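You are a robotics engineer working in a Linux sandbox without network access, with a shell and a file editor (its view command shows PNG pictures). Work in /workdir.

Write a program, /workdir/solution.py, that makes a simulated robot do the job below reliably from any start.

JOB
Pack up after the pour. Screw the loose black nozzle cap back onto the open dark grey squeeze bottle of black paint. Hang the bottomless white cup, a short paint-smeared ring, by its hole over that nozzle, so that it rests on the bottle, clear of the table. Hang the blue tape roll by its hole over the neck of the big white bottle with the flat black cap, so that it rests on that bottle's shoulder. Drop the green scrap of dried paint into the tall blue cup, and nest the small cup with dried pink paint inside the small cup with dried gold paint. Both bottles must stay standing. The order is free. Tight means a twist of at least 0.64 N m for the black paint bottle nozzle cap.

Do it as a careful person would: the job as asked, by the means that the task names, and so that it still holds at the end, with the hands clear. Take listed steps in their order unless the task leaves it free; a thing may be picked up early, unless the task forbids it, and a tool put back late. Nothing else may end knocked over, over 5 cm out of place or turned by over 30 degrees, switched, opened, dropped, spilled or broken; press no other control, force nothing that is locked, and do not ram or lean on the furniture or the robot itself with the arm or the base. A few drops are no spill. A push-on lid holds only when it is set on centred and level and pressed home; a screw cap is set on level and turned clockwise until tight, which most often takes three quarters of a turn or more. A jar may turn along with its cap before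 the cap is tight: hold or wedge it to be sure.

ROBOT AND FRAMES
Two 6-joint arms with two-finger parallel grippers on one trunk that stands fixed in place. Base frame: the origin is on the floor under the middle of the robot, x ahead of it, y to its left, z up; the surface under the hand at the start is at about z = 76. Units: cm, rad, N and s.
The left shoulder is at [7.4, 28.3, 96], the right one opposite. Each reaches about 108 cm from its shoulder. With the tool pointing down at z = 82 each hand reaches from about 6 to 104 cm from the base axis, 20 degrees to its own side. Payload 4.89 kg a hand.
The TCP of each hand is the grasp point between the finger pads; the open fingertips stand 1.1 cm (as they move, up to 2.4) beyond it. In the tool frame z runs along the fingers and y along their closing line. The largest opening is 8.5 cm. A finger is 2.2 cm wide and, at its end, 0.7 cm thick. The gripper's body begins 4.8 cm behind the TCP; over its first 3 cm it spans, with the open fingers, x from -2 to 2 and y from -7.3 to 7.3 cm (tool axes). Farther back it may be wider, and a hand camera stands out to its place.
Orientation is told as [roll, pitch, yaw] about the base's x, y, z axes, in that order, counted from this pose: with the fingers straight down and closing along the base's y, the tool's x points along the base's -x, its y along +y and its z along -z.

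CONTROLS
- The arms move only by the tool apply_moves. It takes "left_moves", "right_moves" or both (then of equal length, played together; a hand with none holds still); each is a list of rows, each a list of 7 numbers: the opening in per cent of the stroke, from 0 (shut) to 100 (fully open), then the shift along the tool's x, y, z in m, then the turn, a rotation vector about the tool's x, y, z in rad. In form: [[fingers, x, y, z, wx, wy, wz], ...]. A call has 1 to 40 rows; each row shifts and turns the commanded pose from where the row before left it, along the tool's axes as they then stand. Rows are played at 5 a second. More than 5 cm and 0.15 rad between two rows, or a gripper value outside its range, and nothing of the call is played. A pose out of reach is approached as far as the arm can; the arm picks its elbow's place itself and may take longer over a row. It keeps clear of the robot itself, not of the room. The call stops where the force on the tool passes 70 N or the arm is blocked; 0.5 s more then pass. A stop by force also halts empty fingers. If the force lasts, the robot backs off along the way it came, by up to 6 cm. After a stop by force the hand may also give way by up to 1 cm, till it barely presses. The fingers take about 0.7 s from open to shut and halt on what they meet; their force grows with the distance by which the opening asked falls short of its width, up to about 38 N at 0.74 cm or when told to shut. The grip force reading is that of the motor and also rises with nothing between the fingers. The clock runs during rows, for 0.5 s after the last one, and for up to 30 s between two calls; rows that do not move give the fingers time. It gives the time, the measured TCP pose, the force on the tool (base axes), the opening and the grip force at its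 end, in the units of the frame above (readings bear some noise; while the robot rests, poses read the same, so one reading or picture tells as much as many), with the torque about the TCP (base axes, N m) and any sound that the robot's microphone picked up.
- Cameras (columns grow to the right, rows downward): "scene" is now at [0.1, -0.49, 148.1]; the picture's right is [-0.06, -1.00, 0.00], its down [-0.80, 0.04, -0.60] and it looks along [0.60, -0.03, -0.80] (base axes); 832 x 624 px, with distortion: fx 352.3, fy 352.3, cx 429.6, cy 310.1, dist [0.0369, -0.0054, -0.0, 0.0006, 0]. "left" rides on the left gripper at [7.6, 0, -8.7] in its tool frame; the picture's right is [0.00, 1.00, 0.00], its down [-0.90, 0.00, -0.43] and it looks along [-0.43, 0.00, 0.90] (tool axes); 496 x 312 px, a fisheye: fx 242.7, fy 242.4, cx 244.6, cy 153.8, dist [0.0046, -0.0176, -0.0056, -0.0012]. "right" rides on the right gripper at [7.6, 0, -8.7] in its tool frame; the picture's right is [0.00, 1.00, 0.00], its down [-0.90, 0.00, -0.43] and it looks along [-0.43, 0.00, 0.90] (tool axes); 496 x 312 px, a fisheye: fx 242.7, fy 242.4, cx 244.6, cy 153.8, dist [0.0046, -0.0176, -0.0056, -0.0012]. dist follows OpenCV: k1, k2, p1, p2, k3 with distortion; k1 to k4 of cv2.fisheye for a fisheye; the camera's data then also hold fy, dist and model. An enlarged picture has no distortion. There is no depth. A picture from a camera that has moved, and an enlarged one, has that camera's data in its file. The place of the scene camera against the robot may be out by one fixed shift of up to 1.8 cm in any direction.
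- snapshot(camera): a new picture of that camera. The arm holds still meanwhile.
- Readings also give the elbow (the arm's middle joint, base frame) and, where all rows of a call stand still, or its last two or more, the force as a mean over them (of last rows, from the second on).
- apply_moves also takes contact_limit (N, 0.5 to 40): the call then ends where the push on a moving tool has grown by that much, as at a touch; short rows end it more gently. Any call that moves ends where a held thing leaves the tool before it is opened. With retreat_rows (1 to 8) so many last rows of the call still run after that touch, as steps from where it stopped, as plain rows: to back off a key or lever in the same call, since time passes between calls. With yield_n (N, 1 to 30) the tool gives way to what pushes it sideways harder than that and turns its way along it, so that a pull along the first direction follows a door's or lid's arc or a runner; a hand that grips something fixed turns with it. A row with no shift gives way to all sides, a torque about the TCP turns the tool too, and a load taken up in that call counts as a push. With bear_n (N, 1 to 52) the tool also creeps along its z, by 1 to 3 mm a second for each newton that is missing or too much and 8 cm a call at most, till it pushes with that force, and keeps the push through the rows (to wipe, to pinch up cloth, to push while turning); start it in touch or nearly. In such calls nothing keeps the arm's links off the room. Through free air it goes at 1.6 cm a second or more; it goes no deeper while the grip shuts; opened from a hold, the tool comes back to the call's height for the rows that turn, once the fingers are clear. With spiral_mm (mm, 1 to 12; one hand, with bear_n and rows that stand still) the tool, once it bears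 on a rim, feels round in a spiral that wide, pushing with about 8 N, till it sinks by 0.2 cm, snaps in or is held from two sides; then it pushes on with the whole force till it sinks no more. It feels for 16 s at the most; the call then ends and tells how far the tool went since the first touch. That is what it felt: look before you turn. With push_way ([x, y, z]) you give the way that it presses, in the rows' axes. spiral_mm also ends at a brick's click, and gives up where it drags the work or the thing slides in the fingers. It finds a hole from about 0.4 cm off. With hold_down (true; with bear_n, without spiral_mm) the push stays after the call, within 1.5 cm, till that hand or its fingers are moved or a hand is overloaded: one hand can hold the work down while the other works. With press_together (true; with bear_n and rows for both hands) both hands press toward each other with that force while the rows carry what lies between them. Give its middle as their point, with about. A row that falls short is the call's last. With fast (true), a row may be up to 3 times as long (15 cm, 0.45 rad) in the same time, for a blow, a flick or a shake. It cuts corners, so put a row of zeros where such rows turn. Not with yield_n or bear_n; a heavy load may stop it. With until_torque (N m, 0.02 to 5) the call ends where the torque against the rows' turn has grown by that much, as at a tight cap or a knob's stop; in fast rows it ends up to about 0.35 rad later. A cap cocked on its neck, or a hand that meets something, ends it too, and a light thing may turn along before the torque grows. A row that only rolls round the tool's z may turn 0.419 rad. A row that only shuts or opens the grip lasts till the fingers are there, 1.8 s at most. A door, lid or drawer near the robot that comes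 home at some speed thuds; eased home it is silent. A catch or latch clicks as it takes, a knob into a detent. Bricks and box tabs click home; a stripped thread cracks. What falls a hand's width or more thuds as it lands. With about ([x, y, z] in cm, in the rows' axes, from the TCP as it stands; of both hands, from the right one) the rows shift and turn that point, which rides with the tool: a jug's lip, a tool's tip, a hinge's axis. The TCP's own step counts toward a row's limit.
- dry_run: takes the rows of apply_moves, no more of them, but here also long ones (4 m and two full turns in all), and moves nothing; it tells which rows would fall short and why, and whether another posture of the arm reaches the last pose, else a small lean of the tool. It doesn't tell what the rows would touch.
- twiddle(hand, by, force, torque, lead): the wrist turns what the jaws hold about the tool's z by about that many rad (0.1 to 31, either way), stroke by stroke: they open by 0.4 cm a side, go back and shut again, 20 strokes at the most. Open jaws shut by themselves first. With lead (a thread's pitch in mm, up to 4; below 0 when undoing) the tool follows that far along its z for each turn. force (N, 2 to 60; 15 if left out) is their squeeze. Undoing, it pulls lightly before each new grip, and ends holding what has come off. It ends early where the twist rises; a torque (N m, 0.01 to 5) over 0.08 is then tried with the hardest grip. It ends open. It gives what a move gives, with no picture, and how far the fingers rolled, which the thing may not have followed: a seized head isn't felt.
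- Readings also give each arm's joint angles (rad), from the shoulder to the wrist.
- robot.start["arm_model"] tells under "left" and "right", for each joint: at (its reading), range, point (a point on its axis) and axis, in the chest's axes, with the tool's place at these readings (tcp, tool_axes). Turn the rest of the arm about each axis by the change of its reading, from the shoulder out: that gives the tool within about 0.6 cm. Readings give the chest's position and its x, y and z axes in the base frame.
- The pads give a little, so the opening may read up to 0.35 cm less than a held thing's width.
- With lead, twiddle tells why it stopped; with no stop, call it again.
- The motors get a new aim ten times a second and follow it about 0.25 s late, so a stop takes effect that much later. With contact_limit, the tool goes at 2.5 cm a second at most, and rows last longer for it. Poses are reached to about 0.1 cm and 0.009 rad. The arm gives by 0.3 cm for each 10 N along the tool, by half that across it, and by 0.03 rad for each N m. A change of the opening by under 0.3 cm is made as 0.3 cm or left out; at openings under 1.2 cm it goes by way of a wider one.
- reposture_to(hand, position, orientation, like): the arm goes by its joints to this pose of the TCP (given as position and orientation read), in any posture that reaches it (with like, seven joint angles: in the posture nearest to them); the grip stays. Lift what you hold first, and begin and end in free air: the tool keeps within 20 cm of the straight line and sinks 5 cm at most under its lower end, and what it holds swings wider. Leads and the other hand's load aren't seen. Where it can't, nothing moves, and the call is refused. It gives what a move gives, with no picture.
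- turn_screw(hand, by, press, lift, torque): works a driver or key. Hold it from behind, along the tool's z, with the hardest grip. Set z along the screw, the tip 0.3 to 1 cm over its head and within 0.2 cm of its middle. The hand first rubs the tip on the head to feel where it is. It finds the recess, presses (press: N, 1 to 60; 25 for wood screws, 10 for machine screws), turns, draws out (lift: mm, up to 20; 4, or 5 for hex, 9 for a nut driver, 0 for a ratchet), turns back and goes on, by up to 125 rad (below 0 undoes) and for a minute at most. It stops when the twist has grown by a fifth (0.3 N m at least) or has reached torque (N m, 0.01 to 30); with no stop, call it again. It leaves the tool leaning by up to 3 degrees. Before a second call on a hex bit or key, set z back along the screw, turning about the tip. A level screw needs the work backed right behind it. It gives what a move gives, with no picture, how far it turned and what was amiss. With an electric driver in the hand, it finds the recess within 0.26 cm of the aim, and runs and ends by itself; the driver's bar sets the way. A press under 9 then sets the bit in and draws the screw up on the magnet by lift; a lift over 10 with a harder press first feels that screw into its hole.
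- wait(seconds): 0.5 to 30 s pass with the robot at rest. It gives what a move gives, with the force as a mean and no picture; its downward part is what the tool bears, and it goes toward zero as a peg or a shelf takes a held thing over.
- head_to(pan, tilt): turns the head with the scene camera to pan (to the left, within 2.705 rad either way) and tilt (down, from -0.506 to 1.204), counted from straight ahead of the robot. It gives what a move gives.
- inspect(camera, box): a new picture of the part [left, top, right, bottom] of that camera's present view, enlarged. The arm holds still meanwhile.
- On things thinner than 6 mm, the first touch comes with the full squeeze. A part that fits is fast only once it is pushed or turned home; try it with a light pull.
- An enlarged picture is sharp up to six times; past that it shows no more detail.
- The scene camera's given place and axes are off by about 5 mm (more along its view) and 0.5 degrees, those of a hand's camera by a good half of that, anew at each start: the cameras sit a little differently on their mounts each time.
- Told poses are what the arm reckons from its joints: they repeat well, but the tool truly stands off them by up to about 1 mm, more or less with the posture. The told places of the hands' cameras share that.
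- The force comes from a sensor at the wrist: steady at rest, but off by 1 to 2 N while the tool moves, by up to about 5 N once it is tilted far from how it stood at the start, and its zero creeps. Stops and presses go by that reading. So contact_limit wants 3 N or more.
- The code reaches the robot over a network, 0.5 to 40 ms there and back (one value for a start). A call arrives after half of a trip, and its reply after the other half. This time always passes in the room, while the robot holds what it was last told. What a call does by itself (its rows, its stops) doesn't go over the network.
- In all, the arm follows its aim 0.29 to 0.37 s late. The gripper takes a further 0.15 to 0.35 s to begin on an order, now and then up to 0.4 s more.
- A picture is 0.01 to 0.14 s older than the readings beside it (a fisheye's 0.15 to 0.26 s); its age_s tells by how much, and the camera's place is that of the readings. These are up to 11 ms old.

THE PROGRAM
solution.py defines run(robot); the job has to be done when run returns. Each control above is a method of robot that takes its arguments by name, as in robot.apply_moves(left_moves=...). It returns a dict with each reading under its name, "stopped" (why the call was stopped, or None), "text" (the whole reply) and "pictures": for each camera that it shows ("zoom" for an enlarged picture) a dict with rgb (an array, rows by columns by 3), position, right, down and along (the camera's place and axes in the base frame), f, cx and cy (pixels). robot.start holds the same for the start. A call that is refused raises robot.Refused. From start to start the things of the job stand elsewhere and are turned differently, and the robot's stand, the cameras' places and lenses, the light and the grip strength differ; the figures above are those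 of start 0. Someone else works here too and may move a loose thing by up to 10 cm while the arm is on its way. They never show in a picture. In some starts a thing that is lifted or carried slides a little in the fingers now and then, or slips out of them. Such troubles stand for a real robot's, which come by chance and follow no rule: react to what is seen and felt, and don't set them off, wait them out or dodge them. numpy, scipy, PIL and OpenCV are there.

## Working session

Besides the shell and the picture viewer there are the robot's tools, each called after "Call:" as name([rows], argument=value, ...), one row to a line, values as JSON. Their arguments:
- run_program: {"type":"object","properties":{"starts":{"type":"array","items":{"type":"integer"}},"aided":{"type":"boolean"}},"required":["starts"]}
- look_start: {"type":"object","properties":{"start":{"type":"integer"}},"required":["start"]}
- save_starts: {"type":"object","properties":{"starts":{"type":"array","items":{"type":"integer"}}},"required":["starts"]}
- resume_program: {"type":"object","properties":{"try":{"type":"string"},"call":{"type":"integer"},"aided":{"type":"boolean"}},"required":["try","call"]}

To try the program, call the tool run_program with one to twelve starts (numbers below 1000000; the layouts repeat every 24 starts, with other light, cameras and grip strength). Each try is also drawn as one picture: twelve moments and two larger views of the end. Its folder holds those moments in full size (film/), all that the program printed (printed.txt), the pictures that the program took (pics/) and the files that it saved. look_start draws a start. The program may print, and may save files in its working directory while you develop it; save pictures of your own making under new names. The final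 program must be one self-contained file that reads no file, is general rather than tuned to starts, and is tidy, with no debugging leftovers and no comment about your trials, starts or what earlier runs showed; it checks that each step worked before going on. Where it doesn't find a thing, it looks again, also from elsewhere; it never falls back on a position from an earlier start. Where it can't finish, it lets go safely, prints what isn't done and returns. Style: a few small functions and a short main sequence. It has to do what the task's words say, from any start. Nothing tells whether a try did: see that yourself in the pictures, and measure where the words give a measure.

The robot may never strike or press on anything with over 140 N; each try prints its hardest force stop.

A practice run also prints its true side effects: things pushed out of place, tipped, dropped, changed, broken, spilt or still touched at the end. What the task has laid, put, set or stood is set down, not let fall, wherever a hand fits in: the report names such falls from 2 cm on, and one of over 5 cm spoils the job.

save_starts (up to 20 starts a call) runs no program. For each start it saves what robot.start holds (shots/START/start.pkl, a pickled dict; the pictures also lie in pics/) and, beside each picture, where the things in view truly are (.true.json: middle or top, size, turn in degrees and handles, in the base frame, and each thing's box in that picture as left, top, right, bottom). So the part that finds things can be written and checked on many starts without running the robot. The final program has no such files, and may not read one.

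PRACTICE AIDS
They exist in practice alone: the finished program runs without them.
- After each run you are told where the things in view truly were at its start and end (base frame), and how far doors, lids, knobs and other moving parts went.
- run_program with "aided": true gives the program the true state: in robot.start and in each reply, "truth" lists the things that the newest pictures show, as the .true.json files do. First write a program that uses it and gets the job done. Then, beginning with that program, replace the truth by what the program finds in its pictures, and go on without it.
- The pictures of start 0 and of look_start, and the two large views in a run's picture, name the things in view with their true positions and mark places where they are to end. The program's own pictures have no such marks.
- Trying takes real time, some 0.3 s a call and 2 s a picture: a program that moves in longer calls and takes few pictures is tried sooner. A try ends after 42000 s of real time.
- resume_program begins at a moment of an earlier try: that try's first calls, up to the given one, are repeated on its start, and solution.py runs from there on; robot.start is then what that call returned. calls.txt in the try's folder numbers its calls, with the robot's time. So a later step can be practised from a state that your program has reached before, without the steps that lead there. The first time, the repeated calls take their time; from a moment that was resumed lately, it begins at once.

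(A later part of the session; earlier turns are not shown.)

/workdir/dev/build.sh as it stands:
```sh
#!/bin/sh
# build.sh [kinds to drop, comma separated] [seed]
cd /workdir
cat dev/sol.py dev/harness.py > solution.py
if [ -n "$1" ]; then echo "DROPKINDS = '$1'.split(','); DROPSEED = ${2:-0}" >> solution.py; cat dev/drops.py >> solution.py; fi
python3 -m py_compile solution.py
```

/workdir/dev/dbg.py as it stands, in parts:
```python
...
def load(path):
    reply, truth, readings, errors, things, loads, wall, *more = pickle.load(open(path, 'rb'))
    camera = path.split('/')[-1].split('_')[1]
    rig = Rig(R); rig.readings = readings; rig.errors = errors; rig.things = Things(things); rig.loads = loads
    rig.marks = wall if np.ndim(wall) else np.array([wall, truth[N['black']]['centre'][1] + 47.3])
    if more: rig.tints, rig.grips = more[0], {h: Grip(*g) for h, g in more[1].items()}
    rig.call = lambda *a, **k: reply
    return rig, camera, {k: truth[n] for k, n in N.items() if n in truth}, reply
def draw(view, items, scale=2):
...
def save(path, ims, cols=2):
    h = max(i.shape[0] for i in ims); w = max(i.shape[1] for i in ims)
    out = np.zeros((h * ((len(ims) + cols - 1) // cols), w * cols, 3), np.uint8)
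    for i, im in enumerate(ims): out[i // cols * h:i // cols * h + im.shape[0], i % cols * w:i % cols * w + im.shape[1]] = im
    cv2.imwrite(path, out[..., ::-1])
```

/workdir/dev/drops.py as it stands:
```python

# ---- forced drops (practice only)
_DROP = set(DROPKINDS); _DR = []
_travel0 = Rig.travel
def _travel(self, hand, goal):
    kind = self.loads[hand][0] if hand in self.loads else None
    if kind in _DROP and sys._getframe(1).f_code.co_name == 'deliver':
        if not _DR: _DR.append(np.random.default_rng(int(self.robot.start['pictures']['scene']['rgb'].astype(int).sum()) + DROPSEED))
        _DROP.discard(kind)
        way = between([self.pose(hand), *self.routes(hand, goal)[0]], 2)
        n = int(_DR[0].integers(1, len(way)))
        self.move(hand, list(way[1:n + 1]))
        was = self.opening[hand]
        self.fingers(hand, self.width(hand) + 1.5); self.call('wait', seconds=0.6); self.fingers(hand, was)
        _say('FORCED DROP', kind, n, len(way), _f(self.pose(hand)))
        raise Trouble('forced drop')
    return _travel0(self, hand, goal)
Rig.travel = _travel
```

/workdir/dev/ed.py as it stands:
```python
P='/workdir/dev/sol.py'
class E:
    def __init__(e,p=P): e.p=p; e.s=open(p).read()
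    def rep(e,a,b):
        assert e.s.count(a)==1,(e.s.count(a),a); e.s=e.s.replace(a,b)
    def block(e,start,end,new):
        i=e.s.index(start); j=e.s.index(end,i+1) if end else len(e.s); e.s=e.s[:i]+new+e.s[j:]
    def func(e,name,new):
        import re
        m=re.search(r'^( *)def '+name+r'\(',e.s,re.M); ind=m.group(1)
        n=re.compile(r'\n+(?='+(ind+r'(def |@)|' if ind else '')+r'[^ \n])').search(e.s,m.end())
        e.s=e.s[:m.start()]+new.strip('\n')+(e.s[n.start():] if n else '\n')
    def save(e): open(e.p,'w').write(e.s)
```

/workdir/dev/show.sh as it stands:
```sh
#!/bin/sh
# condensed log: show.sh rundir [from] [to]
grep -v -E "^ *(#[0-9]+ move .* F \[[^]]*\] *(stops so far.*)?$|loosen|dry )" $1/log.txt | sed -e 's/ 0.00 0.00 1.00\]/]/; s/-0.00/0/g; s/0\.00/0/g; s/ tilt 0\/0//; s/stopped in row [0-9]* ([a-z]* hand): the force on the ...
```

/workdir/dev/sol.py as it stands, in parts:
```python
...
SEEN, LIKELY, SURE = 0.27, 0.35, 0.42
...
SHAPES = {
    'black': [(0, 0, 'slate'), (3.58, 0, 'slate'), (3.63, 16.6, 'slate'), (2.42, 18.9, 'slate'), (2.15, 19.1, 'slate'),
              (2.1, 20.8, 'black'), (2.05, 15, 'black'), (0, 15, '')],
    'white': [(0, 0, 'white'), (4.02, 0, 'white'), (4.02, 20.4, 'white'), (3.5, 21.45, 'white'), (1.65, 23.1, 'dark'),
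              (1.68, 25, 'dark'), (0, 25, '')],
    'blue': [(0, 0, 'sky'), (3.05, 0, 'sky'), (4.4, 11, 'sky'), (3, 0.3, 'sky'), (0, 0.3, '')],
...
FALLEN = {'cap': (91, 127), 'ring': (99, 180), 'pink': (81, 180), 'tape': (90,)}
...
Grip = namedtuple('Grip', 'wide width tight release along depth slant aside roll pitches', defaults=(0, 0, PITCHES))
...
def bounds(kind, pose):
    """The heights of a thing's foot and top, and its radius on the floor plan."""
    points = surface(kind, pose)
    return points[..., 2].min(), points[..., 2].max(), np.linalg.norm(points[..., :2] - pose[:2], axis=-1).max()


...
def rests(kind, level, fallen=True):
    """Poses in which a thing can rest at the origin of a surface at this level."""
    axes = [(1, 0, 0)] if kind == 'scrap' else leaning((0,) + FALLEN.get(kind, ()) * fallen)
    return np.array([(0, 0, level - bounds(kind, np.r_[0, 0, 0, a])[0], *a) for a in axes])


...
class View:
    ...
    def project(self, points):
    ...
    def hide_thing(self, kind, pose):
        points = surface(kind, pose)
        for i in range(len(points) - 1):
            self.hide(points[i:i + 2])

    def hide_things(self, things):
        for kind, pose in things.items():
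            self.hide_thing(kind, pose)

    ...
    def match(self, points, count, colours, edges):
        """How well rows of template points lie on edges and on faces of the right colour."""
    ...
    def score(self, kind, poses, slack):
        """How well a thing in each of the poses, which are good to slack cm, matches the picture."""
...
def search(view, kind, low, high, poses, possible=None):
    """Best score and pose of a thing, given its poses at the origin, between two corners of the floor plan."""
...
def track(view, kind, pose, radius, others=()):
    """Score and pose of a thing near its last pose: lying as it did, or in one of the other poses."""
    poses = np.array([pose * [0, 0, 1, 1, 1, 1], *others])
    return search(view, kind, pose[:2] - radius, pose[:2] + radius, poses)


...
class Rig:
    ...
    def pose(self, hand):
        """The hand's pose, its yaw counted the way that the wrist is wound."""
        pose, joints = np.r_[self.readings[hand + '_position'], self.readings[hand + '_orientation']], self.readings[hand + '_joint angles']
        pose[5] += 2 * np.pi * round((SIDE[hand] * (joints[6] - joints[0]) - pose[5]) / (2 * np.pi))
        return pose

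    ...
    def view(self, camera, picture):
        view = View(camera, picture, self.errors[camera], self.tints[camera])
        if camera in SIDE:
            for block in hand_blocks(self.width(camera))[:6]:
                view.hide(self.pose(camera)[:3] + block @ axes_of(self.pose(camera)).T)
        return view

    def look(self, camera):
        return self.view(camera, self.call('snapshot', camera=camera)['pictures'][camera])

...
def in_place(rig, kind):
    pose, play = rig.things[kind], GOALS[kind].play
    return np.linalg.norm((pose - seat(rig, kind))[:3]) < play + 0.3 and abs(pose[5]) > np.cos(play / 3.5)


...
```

```bash
cd /workdir && python3 dev/story.py 'runs/030_*'; for s in 50 51 52; do sh dev/show.sh runs/030_start$s 1 3000 | grep -A14 "FORCED DROP ring"; done
```

```text
== runs/030_start50 real 852 cpu 36 robot 569.9
   pink#30 deliver#42 DROP @(-11.0,-7.8,79.0,t0) deliver#71 OK
   scrap#91 !stopped in row 4 (left hand): held~s now the measured one @(-10.9,13.7,76.6,t175) !stopped in row 2 (left hand): held~s now the measured one @(-10.9,14.2,76.6,t175) deliver#151 DROP OK
   cap#170 deliver#182 DROP @(-12.2,32.1,77.6,t127) put_down#225 @(-5.4,-57.7,78.3,t0) deliver#253 twist#266 OK
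   ring#307 deliver#325 DROP OK
   tape#341 deliver#353 DROP @(-4.9,-38.3,77.2,t0) deliver#383 OK
== runs/030_start51 real 2291 cpu 129 robot 1216.6
   pink#30 deliver#42 DROP @(-21.6,-14.1,72.4,t15)WRONG[30.29 39.90 5.84]t76 !lost sight of pink @(-19.7,-8.2,7.2,t81)WRONG[28.13 28.82 72.52]t76 !lost sight of pink @(-19.7,-8.2,7.2,t81)WRONG[5.34 -61.00 71.43]t81 !could not get round pink @(-19.7,-8.2,7.2,t81)WRONG[13.92 -28.05 71.14]t158 !lost sight of pink @(-19.7,-8.2,7.2,t81)WRONG[5.35 -61.04 71.43]t81 !lost sight of pink @(-19.7,-8.2,7.2,t81)WRONG[5.37 -61.14 71.44]t81 !could not get round pink @(-19.7,-8.2,7.2,t81)WRONG[5.36 -62.94 71.43]t81 !lost sight of pink @(-19.7,-8.2,7.2,t81)WRONG[5.14 -17.09 71.43]t81 !lost sight of pink @(-19.7,-8.2,7.2,t81)WRONG[5.20 -13.59 71.43]t81 !lost sight of pink FAIL
   scrap#680 deliver#692 DROP @(-81.4,105.1,0.6,t0)NOTFOUND !scrap is not in sight
   cap#731 deliver#743 DROP @(11.0,11.8,77.6,t127) !no hand gets at cap set_aside#767 put_down#778 put_down#802 put_down#823 @(-11.7,-1.6,77.6,t127) put_down#851 @(-5.9,31.4,78.3,t0) put_down#879 @(-5.7,30.4,78.3,t0) put_down#907 @(-5.5,30.4,78.3,t0) deliver#935 twist#951 OK
   ring#982 deliver#994 DROP OK
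   tape#1010 deliver#1022 DROP @(-0.5,-25.0,106.0,t0)WRONG[-3.66 -15.63 -28.78]t0 deliver#1052 OK
== runs/030_start52 real 974 cpu 38 robot 641.7
   pink#30 deliver#42 DROP @(4.5,-37.2,78.6,t80) put_down#93 @(-1.3,-56.5,79.0,t0) deliver#127 OK
   scrap#147 deliver#159 DROP @(-8.6,16.5,76.6,t0) deliver#188 OK
   cap#208 deliver#220 DROP @(-3.5,24.1,78.3,t0) deliver#250 twist#264 !lost sight of black deliver#298 twist#315 OK
   ring#356 deliver#368 DROP OK
   tape#384 deliver#396 DROP @(-3.4,-38.6,77.4,t178)WRONG[-0.09 0.18 -0.18]t0 deliver#426 OK
== runs/030_start53 real 1778 cpu 63 robot 1108.5
   pink#30 !lost sight of pink @(-1.8,-8.4,79.0,t0) deliver#62 DROP @(-11.9,-13.0,78.6,t80) put_down#100 @(-5.5,-56.8,79.0,t0)WRONG[2.86 -4.24 -0.38]t81 deliver#154 OK
   scrap#174 !stopped in row 4 (left hand): held~s now the measured one @(-11.4,11.9,76.6,t0) deliver#210 DROP @(-8.8,12.9,76.6,t175) deliver#239 OK
   cap#259 deliver#271 DROP @(-8.6,-17.5,77.6,t127) put_down#309 @(-8.0,27.8,77.6,t127) put_down#370 @(-4.6,26.9,77.6,t127) put_down#399 @(-5.5,33.3,78.3,t0) deliver#427 twist#440 !could not get round cap twist#501 !could not get round cap twist#562 !could not get round cap twist#623 !could not get round cap twist#684 !could not get round cap FAIL
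   tape#747 deliver#759 DROP @(3.1,-31.5,77.2,t0) deliver#789 OK
    FORCED DROP ring 18 30 [60.68 1.80 110.57 -0.14 -0.25 -0.68]
    !! deliver Trouble('forced drop')
  free_hands () #330 t=483
  arrived (ring) #333 t=488
    track ring 2.1 (0.05,[43.57 4.41 96.00]) ERR [-19.63 3.01 17.40] tilt 0/180
    track ring 2 (0.09,[43.34 4.70 96.70 -0.34 0.03 0.94]) ERR [-19.86 3.30 18.10] tilt 20/180
    track ring 2.1 (0.26,[44.82 4.94 96.00]) ERR [-18.38 3.54 17.40] tilt 0/180
    track ring 2 (0.30,[44.16 5.28 98.00 -0.28 0.20 0.94]) ERR [-19.04 3.88 19.40] tilt 20/180
    -> True
  -> True
put_back () #338 t=494
free_hands () #338 t=494
bring (tape) #341 t=500
  survey ((tape),False) #341 t=500
    hunt tape (0.61,[40.25 -31.80 77.22]) ERR [0.25 0.20 0.02]
    FORCED DROP ring 20 30 [53.60 11.82 110.69 -0.14 -0.02 -0.26]
    !! deliver Trouble('forced drop')
  free_hands () #999 t=1123
  arrived (ring) #1002 t=1129
    track ring 2.1 (0.05,[38.72 14.16 96.00]) ERR [-26.08 7.36 17.40] tilt 0/180
    track ring 2 (0.07,[37.53 14.13 98.00 -0.34 -0.05 0.94]) ERR [-27.27 7.33 19.40] tilt 20/180
    track ring 2.1 (0.34,[39.90 15.07 96.00]) ERR [-24.90 8.27 17.40] tilt 0/180
    track ring 2 (0.34,[39.92 15.04 96.00]) ERR [-24.88 8.24 17.40] tilt 0/180
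    -> True
  -> True
put_back () #1007 t=1133
free_hands () #1007 t=1133
bring (tape) #1010 t=1138
  survey ((tape),False) #1010 t=1138
    hunt tape (0.60,[34.88 -21.70 77.22]) ERR [-0.12 0.30 0.02]
    FORCED DROP ring 11 30 [77.39 -2.76 109.15 -0.14 -0.38 -0.61]
    !! deliver Trouble('forced drop')
  free_hands () #373 t=548
  arrived (ring) #376 t=554
    track ring 2.1 (0.06,[49.35 -0.46 96.00]) ERR [-18.15 28.14 16.40] tilt 0/98
    track ring 2 (0.12,[48.58 -0.22 96.70 -0.34 0.05 0.94]) ERR [-18.92 28.38 17.10] tilt 20/98
    track ring 2.1 (0.28,[50.10 0.20 96.00]) ERR [-17.40 28.80 16.40] tilt 0/98
    track ring 2 (0.31,[49.24 0.10 98.00 -0.33 0.09 0.94]) ERR [-18.26 28.70 18.40] tilt 20/98
    -> True
  -> True
put_back () #381 t=559
free_hands () #381 t=559
bring (tape) #384 t=565
  survey ((tape),False) #384 t=565
    hunt tape (0.62,[44.86 -36.81 77.22]) ERR [-0.14 0.19 0.02]
```

```bash
cd /workdir && sh dev/show.sh runs/030_start53 1 3000 | awk '/twist \(\) #440/,/twist \(\) #501/' | cut -c1-150; grep -A22 "approach (cap,(left)" runs/030_start53/log.txt | grep "#" | head -8 | cut -c1-220
```

```text
  twist () #440 t=620
    approach (black,(right),(g8.5)) #440 t=620
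      choose (right,[39.50 9.55 89.85 0 -0.96 0.79]) room [5.26] marks [51.88 57.00]
      track black 1 (0.33,[40.08 10.20 86.40]) ERR [-0.02 0.10 0]
      track black 11 (0.32,[40.10 10.20 86.40]) ERR [0 0.10 0]
      track black 1 (0.43,[39.96 9.99 86.40]) ERR [-0.14 -0.11 0]
      track black 1 (0.37,[39.96 9.96 86.40]) ERR [-0.14 -0.14 0]
      track black 11 (0.37,[39.87 9.94 86.40]) ERR [-0.23 -0.16 0]
      -> right
    #450 fingers right [39.48 9.49 89.84 0 -0.96 0.78] w 7.19 36.6 F [-0.2, 0.9, -2.7] 
    approach (cap,(left),(g7.2)) #450 t=636
      choose (left,[39.96 9.96 98.08 0 0 -0.52]) room [6.83] marks [51.88 57.00]
      track cap 1 (0.52,[40.21 10.05 98.00]) ERR [0.01 -0.05 -0.20]
      track cap 1 (0.51,[40.22 10.07 98.00]) ERR [0.02 -0.03 -0.20]
      #457 move left [40.31 10.01 99.87 0 0 -0.52] w 7.25 0.0 F [0.5, -0.4, 0.1] TOUCH
      choose (left,[40.22 10.07 98.08 0 0 -0.52]) room [6.58] marks [51.88 57.00]
      track cap 1 (0.49,[40.19 10.08 98.00]) ERR [-0.01 -0.02 -0.20]
      track cap 1 (0.48,[40.23 10.04 98.00]) ERR [0.03 0.04 -0.20]
      #465 move left [40.24 10.03 99.88 0.01 0 -0.52] w 7.25 0.1 F [1.4, -0.4, -0.4] TOUCH
      choose (left,[40.23 10.04 98.08 0 0 -0.52]) room [6.56] marks [51.88 57.00]
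      track cap 1 (0.51,[40.20 10.09 98.00]) ERR [0 0.09 -0.20]
      track cap 1 (0.51,[40.24 10.06 98.00]) ERR [0.04 0.06 -0.20]
      #473 move left [40.26 10.11 99.85 0 0.01 -0.52] w 7.25 0.1 F [0.0, -0.3, 0.5] TOUCH
      choose (left,[40.24 10.06 98.08 0 0 -0.52]) room [6.55] marks [51.88 57.00]
      track cap 1 (0.51,[40.21 10.09 98.00]) ERR [0.01 0.09 -0.20]
      track cap 1 (0.50,[40.22 10.01 98.00]) ERR [0.02 0.01 -0.20]
      #481 move left [40.36 10.10 99.57 0.01 0 -0.52] w 7.25 0.0 F [0.0, -0.4, 0.6] TOUCH
      choose (left,[40.22 10.01 98.08 0 0 -0.52]) room [6.58] marks [51.88 57.00]
      track cap 1 (0.49,[40.16 10.04 98.00]) ERR [0.06 0.04 -0.20]
      track cap 1 (0.51,[40.22 10.05 98.00]) ERR [0.12 0.05 -0.20]
      #489 move left [40.22 10.11 99.51 0 -0.01 -0.52] w 7.25 0.0 F [0.7, -0.7, 0.8] TOUCH
      !! approach Trouble('could not get round the cap')
    !! twist Trouble('could not get round the cap')
  free_hands () #490 t=682
    #492 fingers left [40.16 10 108.13 0 -0.01 -0.52] w 8.53 0.1 F [0.2, -1.3, 0.9] 
    #496 fingers right [39.44 9.42 89.85 0 -0.96 0.79] w 8.53 0.0 F [-0.4, 1.6, -2.9] 
  arrived (cap) #499 t=703
    track cap 0.45 (0.47,[40.07 10 98.00]) ERR [-0.03 0 -0.10]
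    -> True
  twist () #501 t=703
    approach (cap,(left),(g7.2)) #450 t=636
      #453 move left [39.96 10.01 108.18 -0.00 0.00 -0.52] w 7.25 0.0 F [-0.7, -1.0, 0.3] 
      #455 move left [40.28 10.03 102.07 -0.00 0.00 -0.52] w 7.25 0.0 F [-0.1, -1.4, 0.3] 
      #457 move left [40.31 10.01 99.87 -0.00 0.00 -0.52] w 7.25 0.0 F [0.5, -0.4, 0.1] stopped in row 7 (left hand): the force on the tool changed  stopped in row 7 (left hand): the force on the tool changed by as much 
      #458 move left [40.24 10.00 108.07 -0.00 0.00 -0.52] w 7.28 0.0 F [0.4, -1.2, 0.7] 
      #461 move left [40.24 10.12 108.06 0.00 -0.01 -0.52] w 7.25 0.1 F [-0.1, -1.1, 0.1] 
      #463 move left [40.15 10.03 102.10 -0.00 0.00 -0.53] w 7.25 0.0 F [0.0, -1.1, 0.9] 
      #465 move left [40.24 10.03 99.88 0.01 0.00 -0.52] w 7.25 0.1 F [1.4, -0.4, -0.4] stopped in row 7 (left hand): the force on the tool changed  stopped in row 7 (left hand): the force on the tool changed by as much 
```

```bash
cd /workdir && sh dev/show.sh runs/030_start52 1 3000 | awk '/twist \(\) #264/,/deliver .* #298/' | cut -c1-150;  awk '/^bring \(scrap/,/deliver/' runs/030_start50/log.txt | grep -E "fingers left|track|left the|TRUE" | cut -c1-170
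```

```text
  twist () #264 t=380
    approach (black,(right),(g8.5)) #264 t=380
      choose (right,[49.35 -0.01 89.74 0 -1.13 0]) room [2.76] marks [62.00 46.88]
      track black 1 (0.33,[48.47 -0.28 86.40]) ERR [-1.63 -0.28 0]
      track black 11 (0.33,[48.48 -0.28 86.40]) ERR [-1.62 -0.28 0]
      choose (right,[48.11 -0.91 89.74 0 -1.13 1.05]) room [1.34] marks [62.00 46.88]
      track black 1 (0.27,[50.18 0.02 86.40]) ERR [0.08 0.02 0]
      track black 11 (0.26,[50.04 -0.08 86.40]) ERR [-0.06 -0.08 0]
      !! approach Trouble('lost sight of the black')
    !! twist Trouble('lost sight of the black')
  free_hands () #274 t=392
    #276 fingers right [43.58 -8.77 93.94 0 -1.14 1.05] w 8.53 0.1 F [-0.6, 2.9, 1.4] 
  arrived (cap) #279 t=403
    track cap 0.45 (0.27,[49.47 -0.10 98.00]) ERR [-0.63 -0.10 -0.10]
    track cap 2 (0.49,[50.21 -0.15 98.00]) ERR [0.11 -0.15 -0.10]
    track cap 0.45 (0.51,[50.16 0.32 98.00]) ERR [0.06 0.32 -0.10]
    -> False
  pick (cap) #284 t=408
    approach (cap,{'left': 1, 'right': -1},(g7.2,PINCH)) #284 t=408
      choose (right,[50.16 0.32 98.08 0 0 0.52]) room [6.76] marks [62.00 46.88]
      track cap 1 (0.46,[50.05 -0.03 98.00]) ERR [-0.05 -0.03 -0.10]
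      track cap 1 (0.39,[50.18 0.05 98.00]) ERR [0.08 0.05 -0.10]
      track cap 11 (0.39,[50.17 0.05 98.00]) ERR [0.07 0.05 -0.10]
      track cap 1 (0.41,[50.18 0.04 98.00]) ERR [0.08 0.04 -0.10]
      track cap 11 (0.41,[50.17 0.04 98.00]) ERR [0.07 0.04 -0.10]
      -> right
    #297 fingers right [50.11 0.01 98.24 0 -0.01 0.53] w 5.04 39.6 F [1.0, -0.1, 1.2] 
    -> right
  deliver (right) #298 t=422
    TRUE scrap rel -11.1 11.9 z 76.6 tilt 0 found ERR [-0.05 0.16 0.05] tilt 90/0
      track scrap 1 (0.58,[33.97 17.08 76.65 1.00 0.08 0.00]) ERR [0.07 0.18 0.05] tilt 90/0
      track scrap 1 (0.58,[34.01 17.13 76.65 1.00 0.08 0.00]) ERR [0.11 0.23 0.05] tilt 90/0
      track scrap 1 (0.58,[33.99 17.20 76.65 1.00 0.08 0.00]) ERR [0.09 0.30 0.05] tilt 90/0
    #102 fingers left [34.07 17.19 78.29 0.00 0.00 -1.51] w 4.2 13.7 F [-0.1, -0.1, 0.6] 
    #103 move left [34.00 17.18 84.28 0.00 0.00 -1.51] w 3.96 0.1 F [-0.2, 0.2, 0.4] stopped in row 4 (left hand): the held thing left the tool;  stopped in row 4 (left h
    !! pick Trouble('stopped in row 4 (left hand): the held thing left the tool; the commanded pose is now the measured one')
    #105 fingers left [34.00 17.19 84.27 0.00 0.00 -1.51] w 5.96 0.1 F [-0.5, 0.2, 0.2] 
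    track scrap 1.5 (0.51,[34.14 18.47 76.65 1.00 -0.07 0.00]) ERR [0.04 -0.23 0.05] tilt 90/175
    TRUE scrap rel -10.9 13.7 z 76.6 tilt 175 found ERR [0.04 -0.23 0.05] tilt 90/175
      track scrap 1 (0.56,[34.22 18.42 76.65 0.99 -0.13 0.00]) ERR [0.12 -0.28 0.05] tilt 90/175
      track scrap 1 (0.57,[34.17 18.43 76.65 0.99 -0.14 0.00]) ERR [0.07 -0.27 0.05] tilt 90/175
      track scrap 1 (0.57,[34.19 18.45 76.65 0.99 -0.14 0.00]) ERR [0.09 -0.25 0.05] tilt 90/175
    #126 fingers left [34.19 18.42 78.28 -0.00 0.00 -1.65] w 4.05 12.0 F [-0.1, 0.3, 0.4] 
    #127 move left [34.13 18.45 80.91 -0.00 0.00 -1.65] w 4.12 0.1 F [-0.3, -0.1, 0.0] stopped in row 2 (left hand): the held thing left the tool;  stopped in row 2 (left
    !! pick Trouble('stopped in row 2 (left hand): the held thing left the tool; the commanded pose is now the measured one')
    #129 fingers left [34.13 18.46 80.91 -0.00 0.00 -1.65] w 5.8 0.0 F [-0.5, -0.4, -0.2] 
    track scrap 1.5 (0.57,[34.28 19.00 76.65 0.96 0.27 0.00]) ERR [0.18 -0.20 0.05] tilt 90/175
    TRUE scrap rel -10.9 14.2 z 76.6 tilt 175 found ERR [0.18 -0.20 0.05] tilt 90/175
      track scrap 1 (0.56,[34.41 18.85 76.65 0.98 0.18 0.00]) ERR [0.31 -0.35 0.05] tilt 90/175
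      track scrap 1 (0.57,[34.34 18.93 76.65 0.98 0.17 0.00]) ERR [0.24 -0.27 0.05] tilt 90/175
      track scrap 1 (0.57,[34.38 19.01 76.65 0.99 0.15 0.00]) ERR [0.28 -0.19 0.05] tilt 90/175
    #150 fingers left [34.39 19.06 78.34 -0.01 0.00 -1.29] w 4.12 9.2 F [-0.4, 0.1, 1.0] 
```

```bash
cd /workdir && ls runs/030_start52/c2[67]*; cat > dev/t_v.py <<'E'
from dbg import *
ims=[]
for f in ['runs/030_start52/'+x for x in sys.argv[1:]]:
    f=glob.glob(f+'*')[0]
    rig,cam,T,rep=load(f); v=rig.look(cam)
    p=np.r_[T['black']['centre'],0,0,1.]
    s,q=track(v,'black',p,1); print(f,s,q[:3]-p[:3],v.score('black',p[None],0.1))
    im=draw(v,[('black',p,(0,255,0)),('black',q,(255,0,0))],2)
    im[cv2.resize(v.free,None,fx=2,fy=2)<.5]//=2
    ims.append(im)
save('dev/o.png',ims,1)
E
cd dev && cd .. && python3 dev/t_v.py $(ls runs/030_start52 | grep -E "^c(26[5-9]|27[0-4])_right" | cut -c1-4)
```

```text
runs/030_start52/c263_scene_overview.pkl
runs/030_start52/c264_scene_seat_views.pkl
runs/030_start52/c268_right_approach.pkl
runs/030_start52/c273_right_approach.pkl
runs/030_start52/c268_right_approach.pkl 0.33297374844551086 [-1.60677923 -0.27932705  0.        ] [0.31005636]
runs/030_start52/c273_right_approach.pkl 0.26968255639076233 [0.05090383 0.0335024  0.        ] [0.26580831]
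```

View /workdir/dev/o.png

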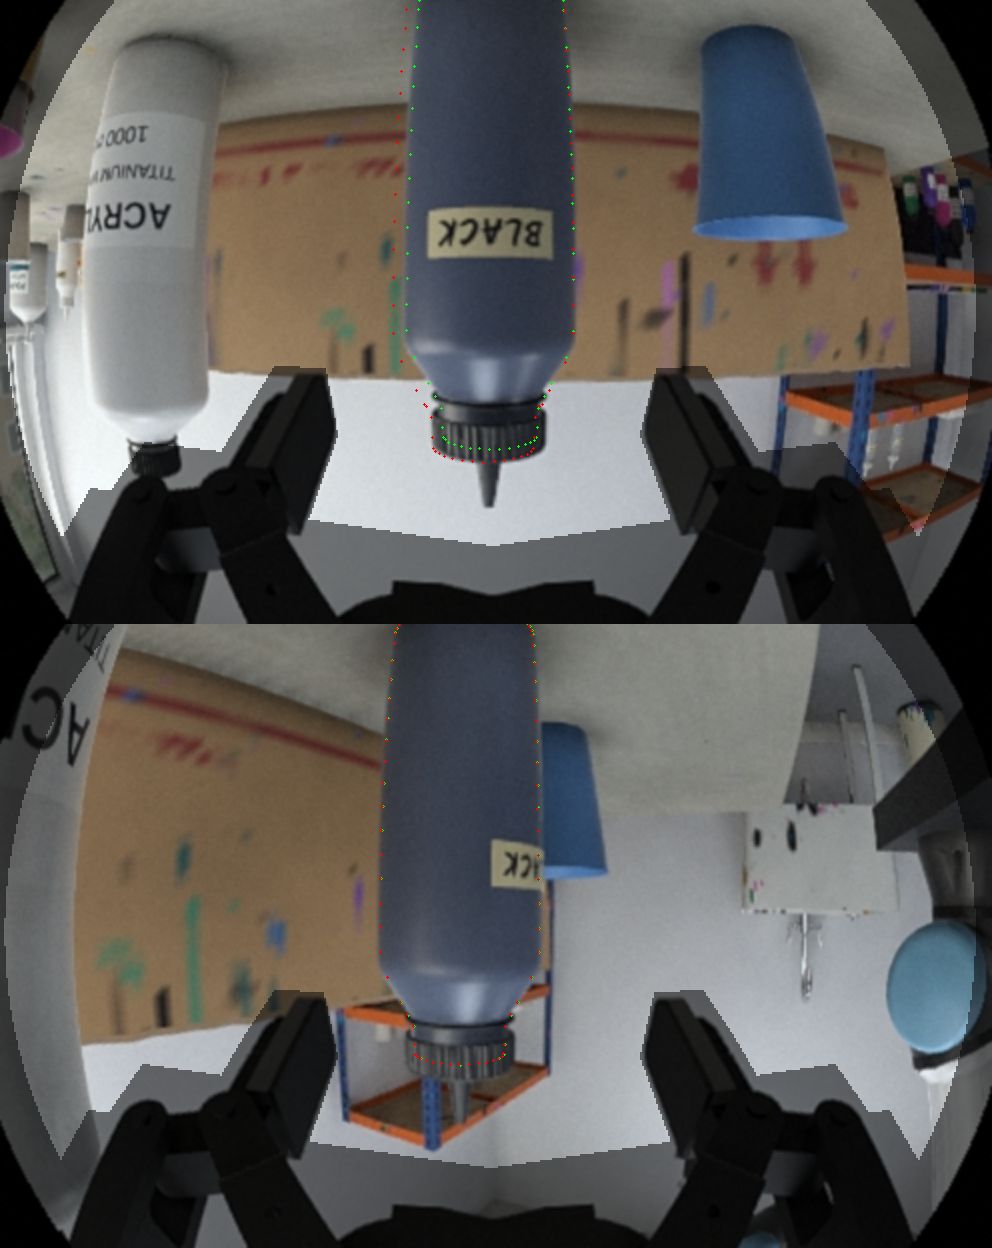

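```bash
cd /workdir && cat > dev/t_v2.py <<'E'
from dbg import *
np.set_printoptions(precision=2,suppress=True)
SHAPES['capped']=[(0, 0, 'slate'), (3.58, 0, 'slate'), (3.63, 16.6, 'slate'), (2.42, 18.9, 'slate'),(2.2,19.75,'dark'),(2.56,19.8,'dark'),(2.52,21.2,'dark'),(0.65,21.22,'dark'),(0.23,24.2,'dark'),(0,24.2,'')]
for f in sorted(glob.glob('runs/028*/c*right_approach.pkl')+glob.glob('runs/030*/c*right_approach.pkl')):
    rig,cam,T,rep=load(f)
    if rig.pose('right')[4]>-0.9 or abs(rig.pose('right')[2]-91)>6 or rig.grips['right'].wide!=8.5 or rig.grips['right'].tight is None: continue
    v=rig.look(cam)
    p=np.r_[T['black']['centre'],0,0,1.]
    s,q=track(v,'black',p,1)
    pc=p+[0,0,1.7,0,0,0]; s3,q3=track(v,'capped',pc,1)
    v.hide_thing('cap',np.r_[p[:2],98,0,0,1]); s2,q2=track(v,'black',p,1)
    u,w=v.project(p[None,:3]+[[0,0,-3],[0,0,-5],[0,0,4]]); c=np.median([v.colour[int(np.clip(b,0,311)),int(a)] for a,b in zip(u,w)],0)
    print(f[9:21],round(s,2),(q-p)[:2],'hide',round(s2,2),(q2-p)[:2],'capped',round(s3,2),(q3-pc)[:2],c)
E
python3 dev/t_v2.py
```

```text
start47/c139 0.33 [0.29 0.19] hide 0.42 [0.28 0.18] capped 0.39 [-0.12 -0.17] [-0.09  0.2  -0.65]
start47/c141 0.4 [ 0.09 -0.05] hide 0.4 [ 0.09 -0.05] capped 0.34 [ 0.1  -0.03] [-0.07  0.19 -0.64]
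start47/c143 0.36 [-0.05 -0.18] hide 0.36 [-0.04 -0.18] capped 0.31 [-0.05 -0.18] [-0.07  0.19 -0.63]
start48/c131 0.32 [0.12 0.1 ] hide 0.43 [0.11 0.11] capped 0.4 [-0.08 -0.14] [-0.08  0.2  -0.64]
start48/c133 0.39 [-0.05 -0.07] hide 0.4 [-0.08 -0.11] capped 0.34 [ 0.11 -0.01] [-0.08  0.19 -0.67]
start48/c135 0.34 [-0.1  -0.19] hide 0.34 [ 0.02 -0.14] capped 0.29 [-0.11 -0.19] [-0.07  0.18 -0.7 ]
start50/c270 0.33 [-1.52 -0.09] hide 0.42 [-0.06  0.14] capped 0.51 [-0.06  0.17] [-0.09  0.17 -0.84]
start50/c275 0.33 [0.43 0.1 ] hide 0.47 [0.41 0.12] capped 0.48 [-0.13  0.13] [-0.09  0.19 -0.82]
start50/c280 0.3 [0.16 0.18] hide 0.43 [0.13 0.18] capped 0.49 [-0.14  0.17] [-0.08  0.17 -0.8 ]
start50/c282 0.42 [-0.16  0.1 ] hide 0.44 [-0.07  0.1 ] capped 0.44 [-0.07  0.12] [-0.09  0.18 -0.68]
start50/c284 0.41 [-0.11  0.11] hide 0.41 [-0.12  0.11] capped 0.36 [-0.15  0.12] [-0.05  0.17 -0.73]
start51/c955 0.31 [-0.07 -0.08] hide 0.42 [-0.09 -0.12] capped 0.42 [0.12 0.13] [-0.09  0.2  -0.63]
start51/c957 0.4 [0.1  0.11] hide 0.4 [0.11 0.12] capped 0.36 [-0.07 -0.06] [-0.08  0.19 -0.62]
start51/c959 0.36 [-0.03 -0.02] hide 0.36 [-0.04 -0.02] capped 0.29 [-0.06 -0.03] [-0.07  0.17 -0.67]
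start52/c268 0.3 [-1.69 -0.22] hide 0.44 [-0.33 -0.03] capped 0.51 [ 0.01 -0.  ] [-0.07  0.17 -0.81]
start52/c273 0.27 [0.08 0.03] hide 0.42 [ 0.02 -0.05] capped 0.37 [-0.14 -0.3 ] [-0.06  0.15 -0.68]
start52/c319 0.35 [-1.84 -0.21] hide 0.41 [-0.54  0.03] capped 0.5 [-0.22  0.07] [-0.06  0.18 -0.81]
start52/c324 0.29 [ 0.05 -0.02] hide 0.41 [ 0.05 -0.01] capped 0.37 [-0.17 -0.3 ] [-0.07  0.15 -0.69]
start52/c329 0.31 [-2.09 -0.13] hide 0.4 [-0.13  0.11] capped 0.47 [-0.48  0.08] [-0.08  0.19 -0.81]
start52/c331 0.42 [-0.42 -0.01] hide 0.42 [-0.34 -0.  ] capped 0.42 [-0.27  0.04] [-0.08  0.18 -0.73]
start52/c333 0.41 [-0.4  0. ] hide 0.41 [-0.38  0.01] capped 0.34 [-0.37  0.01] [-0.05  0.16 -0.7 ]
start53/c444 0.33 [-0.02  0.1 ] hide 0.49 [-0.01  0.09] capped 0.41 [-0.22 -0.15] [-0.07  0.19 -0.61]
start53/c446 0.43 [-0.14 -0.11] hide 0.43 [-0.12 -0.08] capped 0.34 [-0.44 -0.31] [-0.07  0.17 -0.64]
start53/c448 0.37 [-0.13 -0.13] hide 0.37 [-0.13 -0.13] capped 0.29 [0.08 0.  ] [-0.05  0.15 -0.73]
start53/c505 0.33 [-0.03  0.18] hide 0.5 [-0.17  0.01] capped 0.4 [-0.2  -0.06] [-0.07  0.19 -0.6 ]
start53/c507 0.41 [-0.12 -0.01] hide 0.43 [-0.14 -0.02] capped 0.33 [-0.47 -0.27] [-0.06  0.19 -0.65]
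start53/c509 0.39 [-0.18 -0.1 ] hide 0.39 [-0.19 -0.11] capped 0.3 [-0.35 -0.19] [-0.03  0.17 -0.73]
start53/c566 0.35 [-0.01  0.23] hide 0.5 [-0.   0.2] capped 0.39 [-0.35 -0.17] [-0.08  0.17 -0.61]
start53/c568 0.4 [-0.1   0.12] hide 0.41 [-0.14  0.08] capped 0.34 [-0.31 -0.07] [-0.07  0.18 -0.63]
start53/c570 0.38 [-0.19 -0.04] hide 0.38 [-0.19 -0.05] capped 0.3 [-0.23 -0.08] [-0.06  0.14 -0.71]
start53/c627 0.31 [-0.12  0.07] hide 0.49 [-0.12  0.09] capped 0.39 [-0.11  0.08] [-0.08  0.19 -0.62]
start53/c629 0.42 [-0.08  0.07] hide 0.43 [-0.09  0.07] capped 0.34 [-0.19 -0.06] [-0.05  0.17 -0.65]
start53/c631 0.38 [-0.18 -0.05] hide 0.37 [-0.12 -0.01] capped 0.29 [-0.2  -0.05] [-0.03  0.17 -0.73]
start53/c688 0.34 [-0.07  0.16] hide 0.51 [-0.06  0.14] capped 0.43 [-0.22 -0.02] [-0.09  0.17 -0.62]
start53/c690 0.42 [-0.13  0.06] hide 0.43 [-0.17  0.04] capped 0.35 [-0.37 -0.12] [-0.06  0.18 -0.62]
start53/c692 0.39 [-0.21 -0.08] hide 0.39 [-0.21 -0.08] capped 0.3 [-0.27 -0.11] [-0.05  0.17 -0.74]
```

```bash
cd /workdir && python3 - <<'E'
import glob,re
for d in sorted(glob.glob('runs/0[123]*_start*')):
    try: L=open(d+'/log.txt').read().split('\n')
    except: continue
    if int(d[5:8])<17: continue
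    cur=None;out=[]
    for i,l in enumerate(L):
        s=l.strip()
        if s.startswith('pick ('): cur=s.split()[1].strip('()').split(',')[0]
        m=re.match(r'#\d+ fingers (\w+) \[(\S+) (\S+) (\S+) (\S+) (\S+) (\S+)\] w (\S+) (\S+) F \[.*, (\S+)\]',s)
        if m and cur=='scrap':
            nxt=' '.join(L[i+1:i+14]); j=nxt.find('let_go'); nxt=nxt[:j] if j>0 else nxt
            bad='LEFT' if 'left the tool' in L[i+1] else 'MISS' if 'missed' in L[i+1] else 'later' if 'left the tool' in nxt else 'ok'
            out.append(f'z{m[4]} w{m[8]} f{m[9]} Fz{m[10]} {bad}'); cur=None
    if out: print(d[5:],' | '.join(out))
E
grep -B6 -A3 "FORCED DROP scrap" runs/030_start51/log.txt | cut -c1-160; python3 -c "
import json,glob
for t in json.load(open(sorted(glob.glob('shots/*/pics/*scene.true.json'))[0])):
    if 'skin' in t['name']: print(t)"
```

```text
018_start10 z79.09 w3.97 f0.5 Fz4.9 MISS | z78.69 w4.22 f8.6 Fz4.1 LEFT | z78.78 w4.19 f7.8 Fz5.6 LEFT | z78.50 w4.16 f6.2 Fz1.6 ok
018_start11 z79.09 w4.03 f1.6 Fz5.0 ok | z79.04 w4.03 f2.0 Fz3.8 ok | z78.53 w4.15 f6.3 Fz2.0 ok
018_start12 z78.68 w4.23 f8.0 Fz5.5 LEFT | z78.93 w4.11 f4.0 Fz10.4 LEFT | z79.09 w4.08 f2.4 Fz5.7 ok | z78.53 w4.17 f5.8 Fz2.1 ok
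018_start13 z78.52 w4.16 f6.6 Fz2.7 ok | z78.65 w4.2 f7.6 Fz3.1 ok
020_start14 z78.39 w4.11 f7.4 Fz2.6 ok
020_start15 z78.39 w4.16 f6.7 Fz2.7 ok
020_start16 z78.39 w4.1 f6.9 Fz4.1 ok
020_start17 z78.41 w4.16 f6.2 Fz3.0 ok
020_start18 z78.38 w4.22 f5.9 Fz3.5 ok
020_start19 z78.45 w4.12 f7.5 Fz4.4 ok
020_start20 z78.36 w4.11 f6.8 Fz1.2 ok
020_start21 z78.36 w4.19 f7.0 Fz4.6 ok
020_start22 z78.31 w4.13 f6.9 Fz3.6 ok
020_start23 z78.40 w4.21 f6.1 Fz2.5 ok
020_start24 z78.39 w4.17 f6.5 Fz3.9 ok
022_start15 z78.39 w4.12 f7.2 Fz2.4 ok
022_start25 z78.37 w4.03 f7.2 Fz0.5 ok
023_start26 z78.45 w4.22 f6.1 Fz2.2 ok
023_start27 z78.30 w4.2 f5.9 Fz3.7 ok | z114.07 w0.0 f28.0 Fz0.4 ok | z114.00 w0.0 f28.5 Fz1.0 ok | z113.91 w0.0 f27.7 Fz0.7 ok | z113.90 w0.0 f28.4 Fz0.0 ok | z113.99 w0.0 f27.9 Fz-0.1 ok | z113.99 w0.0 f28.6 Fz-0.1 ok | z113.96 w0.0 f28.1 Fz1.1 ok | z113.90 w0.0 f27.9 Fz1.3 ok
023_start28 z78.37 w4.16 f7.1 Fz2.3 ok | z78.36 w4.11 f6.0 Fz2.8 ok
023_start29 z78.29 w4.37 f6.3 Fz0.1 LEFT | z78.38 w4.07 f7.6 Fz4.1 ok | z78.36 w4.14 f7.1 Fz3.1 ok
023_start30 z78.34 w4.16 f6.7 Fz3.1 ok | z78.40 w4.16 f6.2 Fz2.1 ok
023_start31 z78.33 w4.14 f6.6 Fz2.6 ok
023_start32 z78.34 w4.11 f6.9 Fz1.1 ok | z113.85 w0.0 f33.1 Fz-0.1 ok | z114.15 w0.0 f33.6 Fz0.5 ok | z113.90 w0.0 f33.4 Fz-0.3 ok | z114.24 w0.0 f33.2 Fz-0.2 ok | z114.10 w0.0 f33.7 Fz-0.2 ok | z113.85 w0.0 f33.7 Fz0.1 ok | z113.98 w0.0 f33.8 Fz-0.1 ok | z114.14 w0.0 f34.0 Fz0.2 ok
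023_start33 z78.27 w4.16 f15.9 Fz0.6 ok | z78.28 w4.08 f8.5 Fz1.0 ok
024_start34 z78.41 w4.16 f5.4 Fz2.0 LEFT | z78.42 w4.08 f7.4 Fz2.9 ok
024_start35 z78.34 w4.17 f7.2 Fz3.2 ok
024_start36 z78.34 w4.16 f6.5 Fz3.6 ok
024_start37 z78.47 w4.12 f7.9 Fz4.2 ok
024_start38 z78.38 w4.12 f10.2 Fz4.0 ok
024_start39 z78.40 w4.1 f7.2 Fz3.7 ok
024_start40 z78.38 w4.16 f6.5 Fz2.4 ok
024_start41 z78.36 w4.18 f7.4 Fz3.8 ok
024_start42 z78.33 w4.16 f6.9 Fz3.1 ok
024_start43 z78.41 w4.15 f6.9 Fz4.0 ok
024_start44 z78.45 w4.2 f6.4 Fz2.9 ok
024_start45 z78.33 w4.2 f6.5 Fz3.3 ok
028_start47 z78.41 w4.16 f7.4 Fz2.2 ok
028_start48 z78.33 w4.2 f6.2 Fz2.6 ok
030_start50 z78.29 w4.2 f13.7 Fz0.6 LEFT | z78.28 w4.05 f12.0 Fz0.4 LEFT | z78.34 w4.12 f9.2 Fz1.0 ok
030_start51 z78.31 w4.08 f8.1 Fz4.3 ok
030_start52 z78.33 w4.16 f6.9 Fz3.1 ok | z78.39 w4.12 f6.8 Fz2.9 ok
030_start53 z78.27 w4.31 f2.2 Fz-0.3 LEFT | z78.32 w4.15 f7.0 Fz4.2 ok | z78.36 w4.12 f7.8 Fz3.4 ok
    -> left
  deliver (left) #692 t=670
    choose (left,[41.94 30.10 88.16 0.00 0.00 0.00]) room [4.56] marks [52.00 61.75]
    #694 move left [37.49 28.69 96.14 0.00 0.00 -0.76] w 4.08 6.5 F [-0.1, -1.7, 0.6] 
    #695 fingers left [37.49 28.70 96.14 0.00 0.00 -0.76] w 5.6 0.0 F [-0.3, -1.6, 0.7]  heard: thud
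    #697 fingers left [37.49 28.70 96.14 0.00 0.00 -0.76] w 3.92 0.1 F [-0.4, -1.6, 0.5] 
    FORCED DROP scrap 9 17 [37.49 28.70 96.14 0.00 0.00 -0.76]
    !! deliver Trouble('forced drop')
  free_hands () #697 t=677
    #699 fingers left [37.49 28.69 96.14 0.00 0.00 -0.76] w 5.92 0.1 F [-0.4, -1.7, 0.5] Traceback (most recent call last):
  File "<string>", line 4, in <module>
    if 'skin' in t['name']: print(t)
                 ~^^^^^^^^
TypeError: string indices must be integers, not 'str'
```

```bash
cd /workdir && python3 - <<'E'
import glob,re
for d in sorted(glob.glob('runs/0*_start*')):
    try: L=open(d+'/log.txt').read().split('\n')
    except: continue
    if int(d[5:8]) in (25,26,27,29): continue
    cur=None;n=0
    for i,l in enumerate(L):
        s=l.strip()
        if s.startswith('pick ('): cur=s.split()[1].strip('()').split(',')[0]; hist=[]
        if s.startswith('#') and cur:
            hist.append(s)
            if 'left the tool' in s and cur!='scrap':
                k=max([j for j,h in enumerate(hist) if ' fingers ' in h] or [0])
                print(d[5:],cur,'moves since grip',len(hist)-1-k, re.search(r'\[(\S+ \S+ \S+)',hist[k])[1],'->',re.search(r'\[(\S+ \S+ \S+)',s)[1],re.search(r'row \d+',s)[0])
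E
ls runs | wc -l
```

```text
018_start11 ring moves since grip 2 94.89 0.15 88.12 -> 85.25 -0.35 102.52 row 7
018_start11 ring moves since grip 2 52.03 32.08 78.77 -> 52.71 -1.48 108.54 row 20
018_start12 cap moves since grip 2 50.50 31.13 79.67 -> 49.97 35.95 98.63 row 12
020_start17 ring moves since grip 1 89.96 14.91 87.90 -> 89.84 14.91 93.80 row 4
020_start18 ring moves since grip 2 94.96 10.17 88.07 -> 79.21 9.41 107.62 row 6
020_start19 ring moves since grip 4 89.87 9.91 87.97 -> 44.58 10.12 100.51 row 9
020_start20 ring moves since grip 1 86.28 7.11 87.91 -> 86.31 7.10 93.77 row 4
020_start22 cap moves since grip 2 44.12 28.06 78.29 -> 36.73 17.29 106.09 row 10
023_start33 pink moves since grip 0 43.04 4.04 79.65 -> 43.04 4.04 79.65 row 2
024_start41 ring moves since grip 2 89.27 12.51 89.78 -> 47.18 11.79 110.30 row 15
024_start42 cap moves since grip 4 49.90 9.99 98.16 -> 60.38 19.90 111.43 row 5
030_start53 cap moves since grip 0 31.15 -6.73 78.53 -> 31.15 -6.73 78.53 row 2
52
```

```bash
cd /workdir && python3 - <<'E'
import sys; sys.path.insert(0,'dev')
from ed import E
e=E()
e.rep("Grip(8.5, 7.1, 6.4, 8.5, 3, 0.8, 1, pitches=(-65, -55))","Grip(8.5, 7.1, 6.4, 8.5, 0.5, 0.8, 1, pitches=(-55, -65))")
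e.rep("'scrap': Grip(6.6, 4.2, 3.9,","'scrap': Grip(6.6, 5, 3.9,")
e.func('relocate','''
def relocate(rig, view, kind):
    """Score and pose of a thing where it was last seen, or as far from there as someone may have moved it."""
    pose = rig.things[kind]
    if kind in FALLEN and pose[5] < 0.97:
        return track(view, kind, pose, 1.5, rests(kind, bounds(kind, pose)[0]))
    if kind == 'black' and 'cap' in rig.things and rig.things['cap'][2] > pose[2]:
        view.hide_thing('cap', rig.things['cap'])
    match = track(view, kind, pose, 1)
    if match[0] > SURE:
        return match
    view.hide_things({other: place for other, place in rig.things.items() if np.linalg.norm((place - pose)[:2]) > 4})
    moved = track(view, kind, pose, 11)
    return moved if moved[0] > max(match[0] + 0.03, LIKELY) else match
''')
e.rep("""            if in_place(rig, kind):
                return True
    return False
""","""            if in_place(rig, kind):
                return True
        if match[0] < SEEN / 2:
            break
    return False
""")
e.save()
E
grep -h -A2 "arrived (ring\|arrived (cap\|arrived (tape" runs/02[0-48]*/log.txt runs/030*/log.txt | grep "track" | awk '{print $2,$4}' | cut -c1-10 | sed 's/(//;s/,.*//' | sort | uniq -c | awk '{printf "%s:%s×%s ", $2,$3,$1}'; sh dev/build.sh ring,cap 2
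```

```text
cap:0×14 cap:0.08×5 cap:0.09×24 cap:0.10×20 cap:0.11×10 cap:0.12×13 cap:0.13×10 cap:0.14×8 cap:0.15×7 cap:0.16×1 cap:0.17×1 cap:0.22×1 cap:0.27×2 cap:0.36×1 cap:0.40×1 cap:0.43×1 cap:0.45×2 cap:0.47×3 cap:0.48×3 cap:0.49×5 cap:0.50×6 cap:0.51×3 cap:0.52×10 cap:0.53×8 cap:0.54×3 cap:0.56×1 ring:0.02×2 ring:0.04×3 ring:0.05×4 ring:0.06×2 ring:0.07×8 ring:0.08×18 ring:0.09×21 ring:0.10×1 ring:0.11×4 ring:0.12×15 ring:0.13×13 ring:0.14×3 ring:0.15×1 ring:0.16×1 ring:0.21×2 ring:0.42×3 ring:0.43×2 ring:0.44×2 ring:0.45×3 ring:0.46×3 ring:0.47×3 ring:0.48×5 ring:0.49×1 ring:0.50×2 ring:0.51×1 tape:0×22 tape:0.10×1 tape:0.28×1 tape:0.30×1 tape:0.36×1 tape:0.45×1 tape:0.52×1 tape:0.54×1 tape:0.56×1 tape:0.58×1 tape:0.59×1 tape:0.60×3 tape:0.61×4 tape:0.62×6 tape:0.63×5 tape:0.64×3 tape:0.65×2 tape:0.66×1 tape:0.67×4 tape:0.68×2 
```

```bash
cd /workdir && python3 - <<'E'
import sys; sys.path.insert(0,'dev')
from ed import E
e=E()
e.rep("""        if match[0] < SEEN / 2:
            break
""","""        if match[0] < 0.85 * SEEN:
            break
""")
e.save()
E
sh dev/build.sh ring,cap 2
```

```text
(no output)
```

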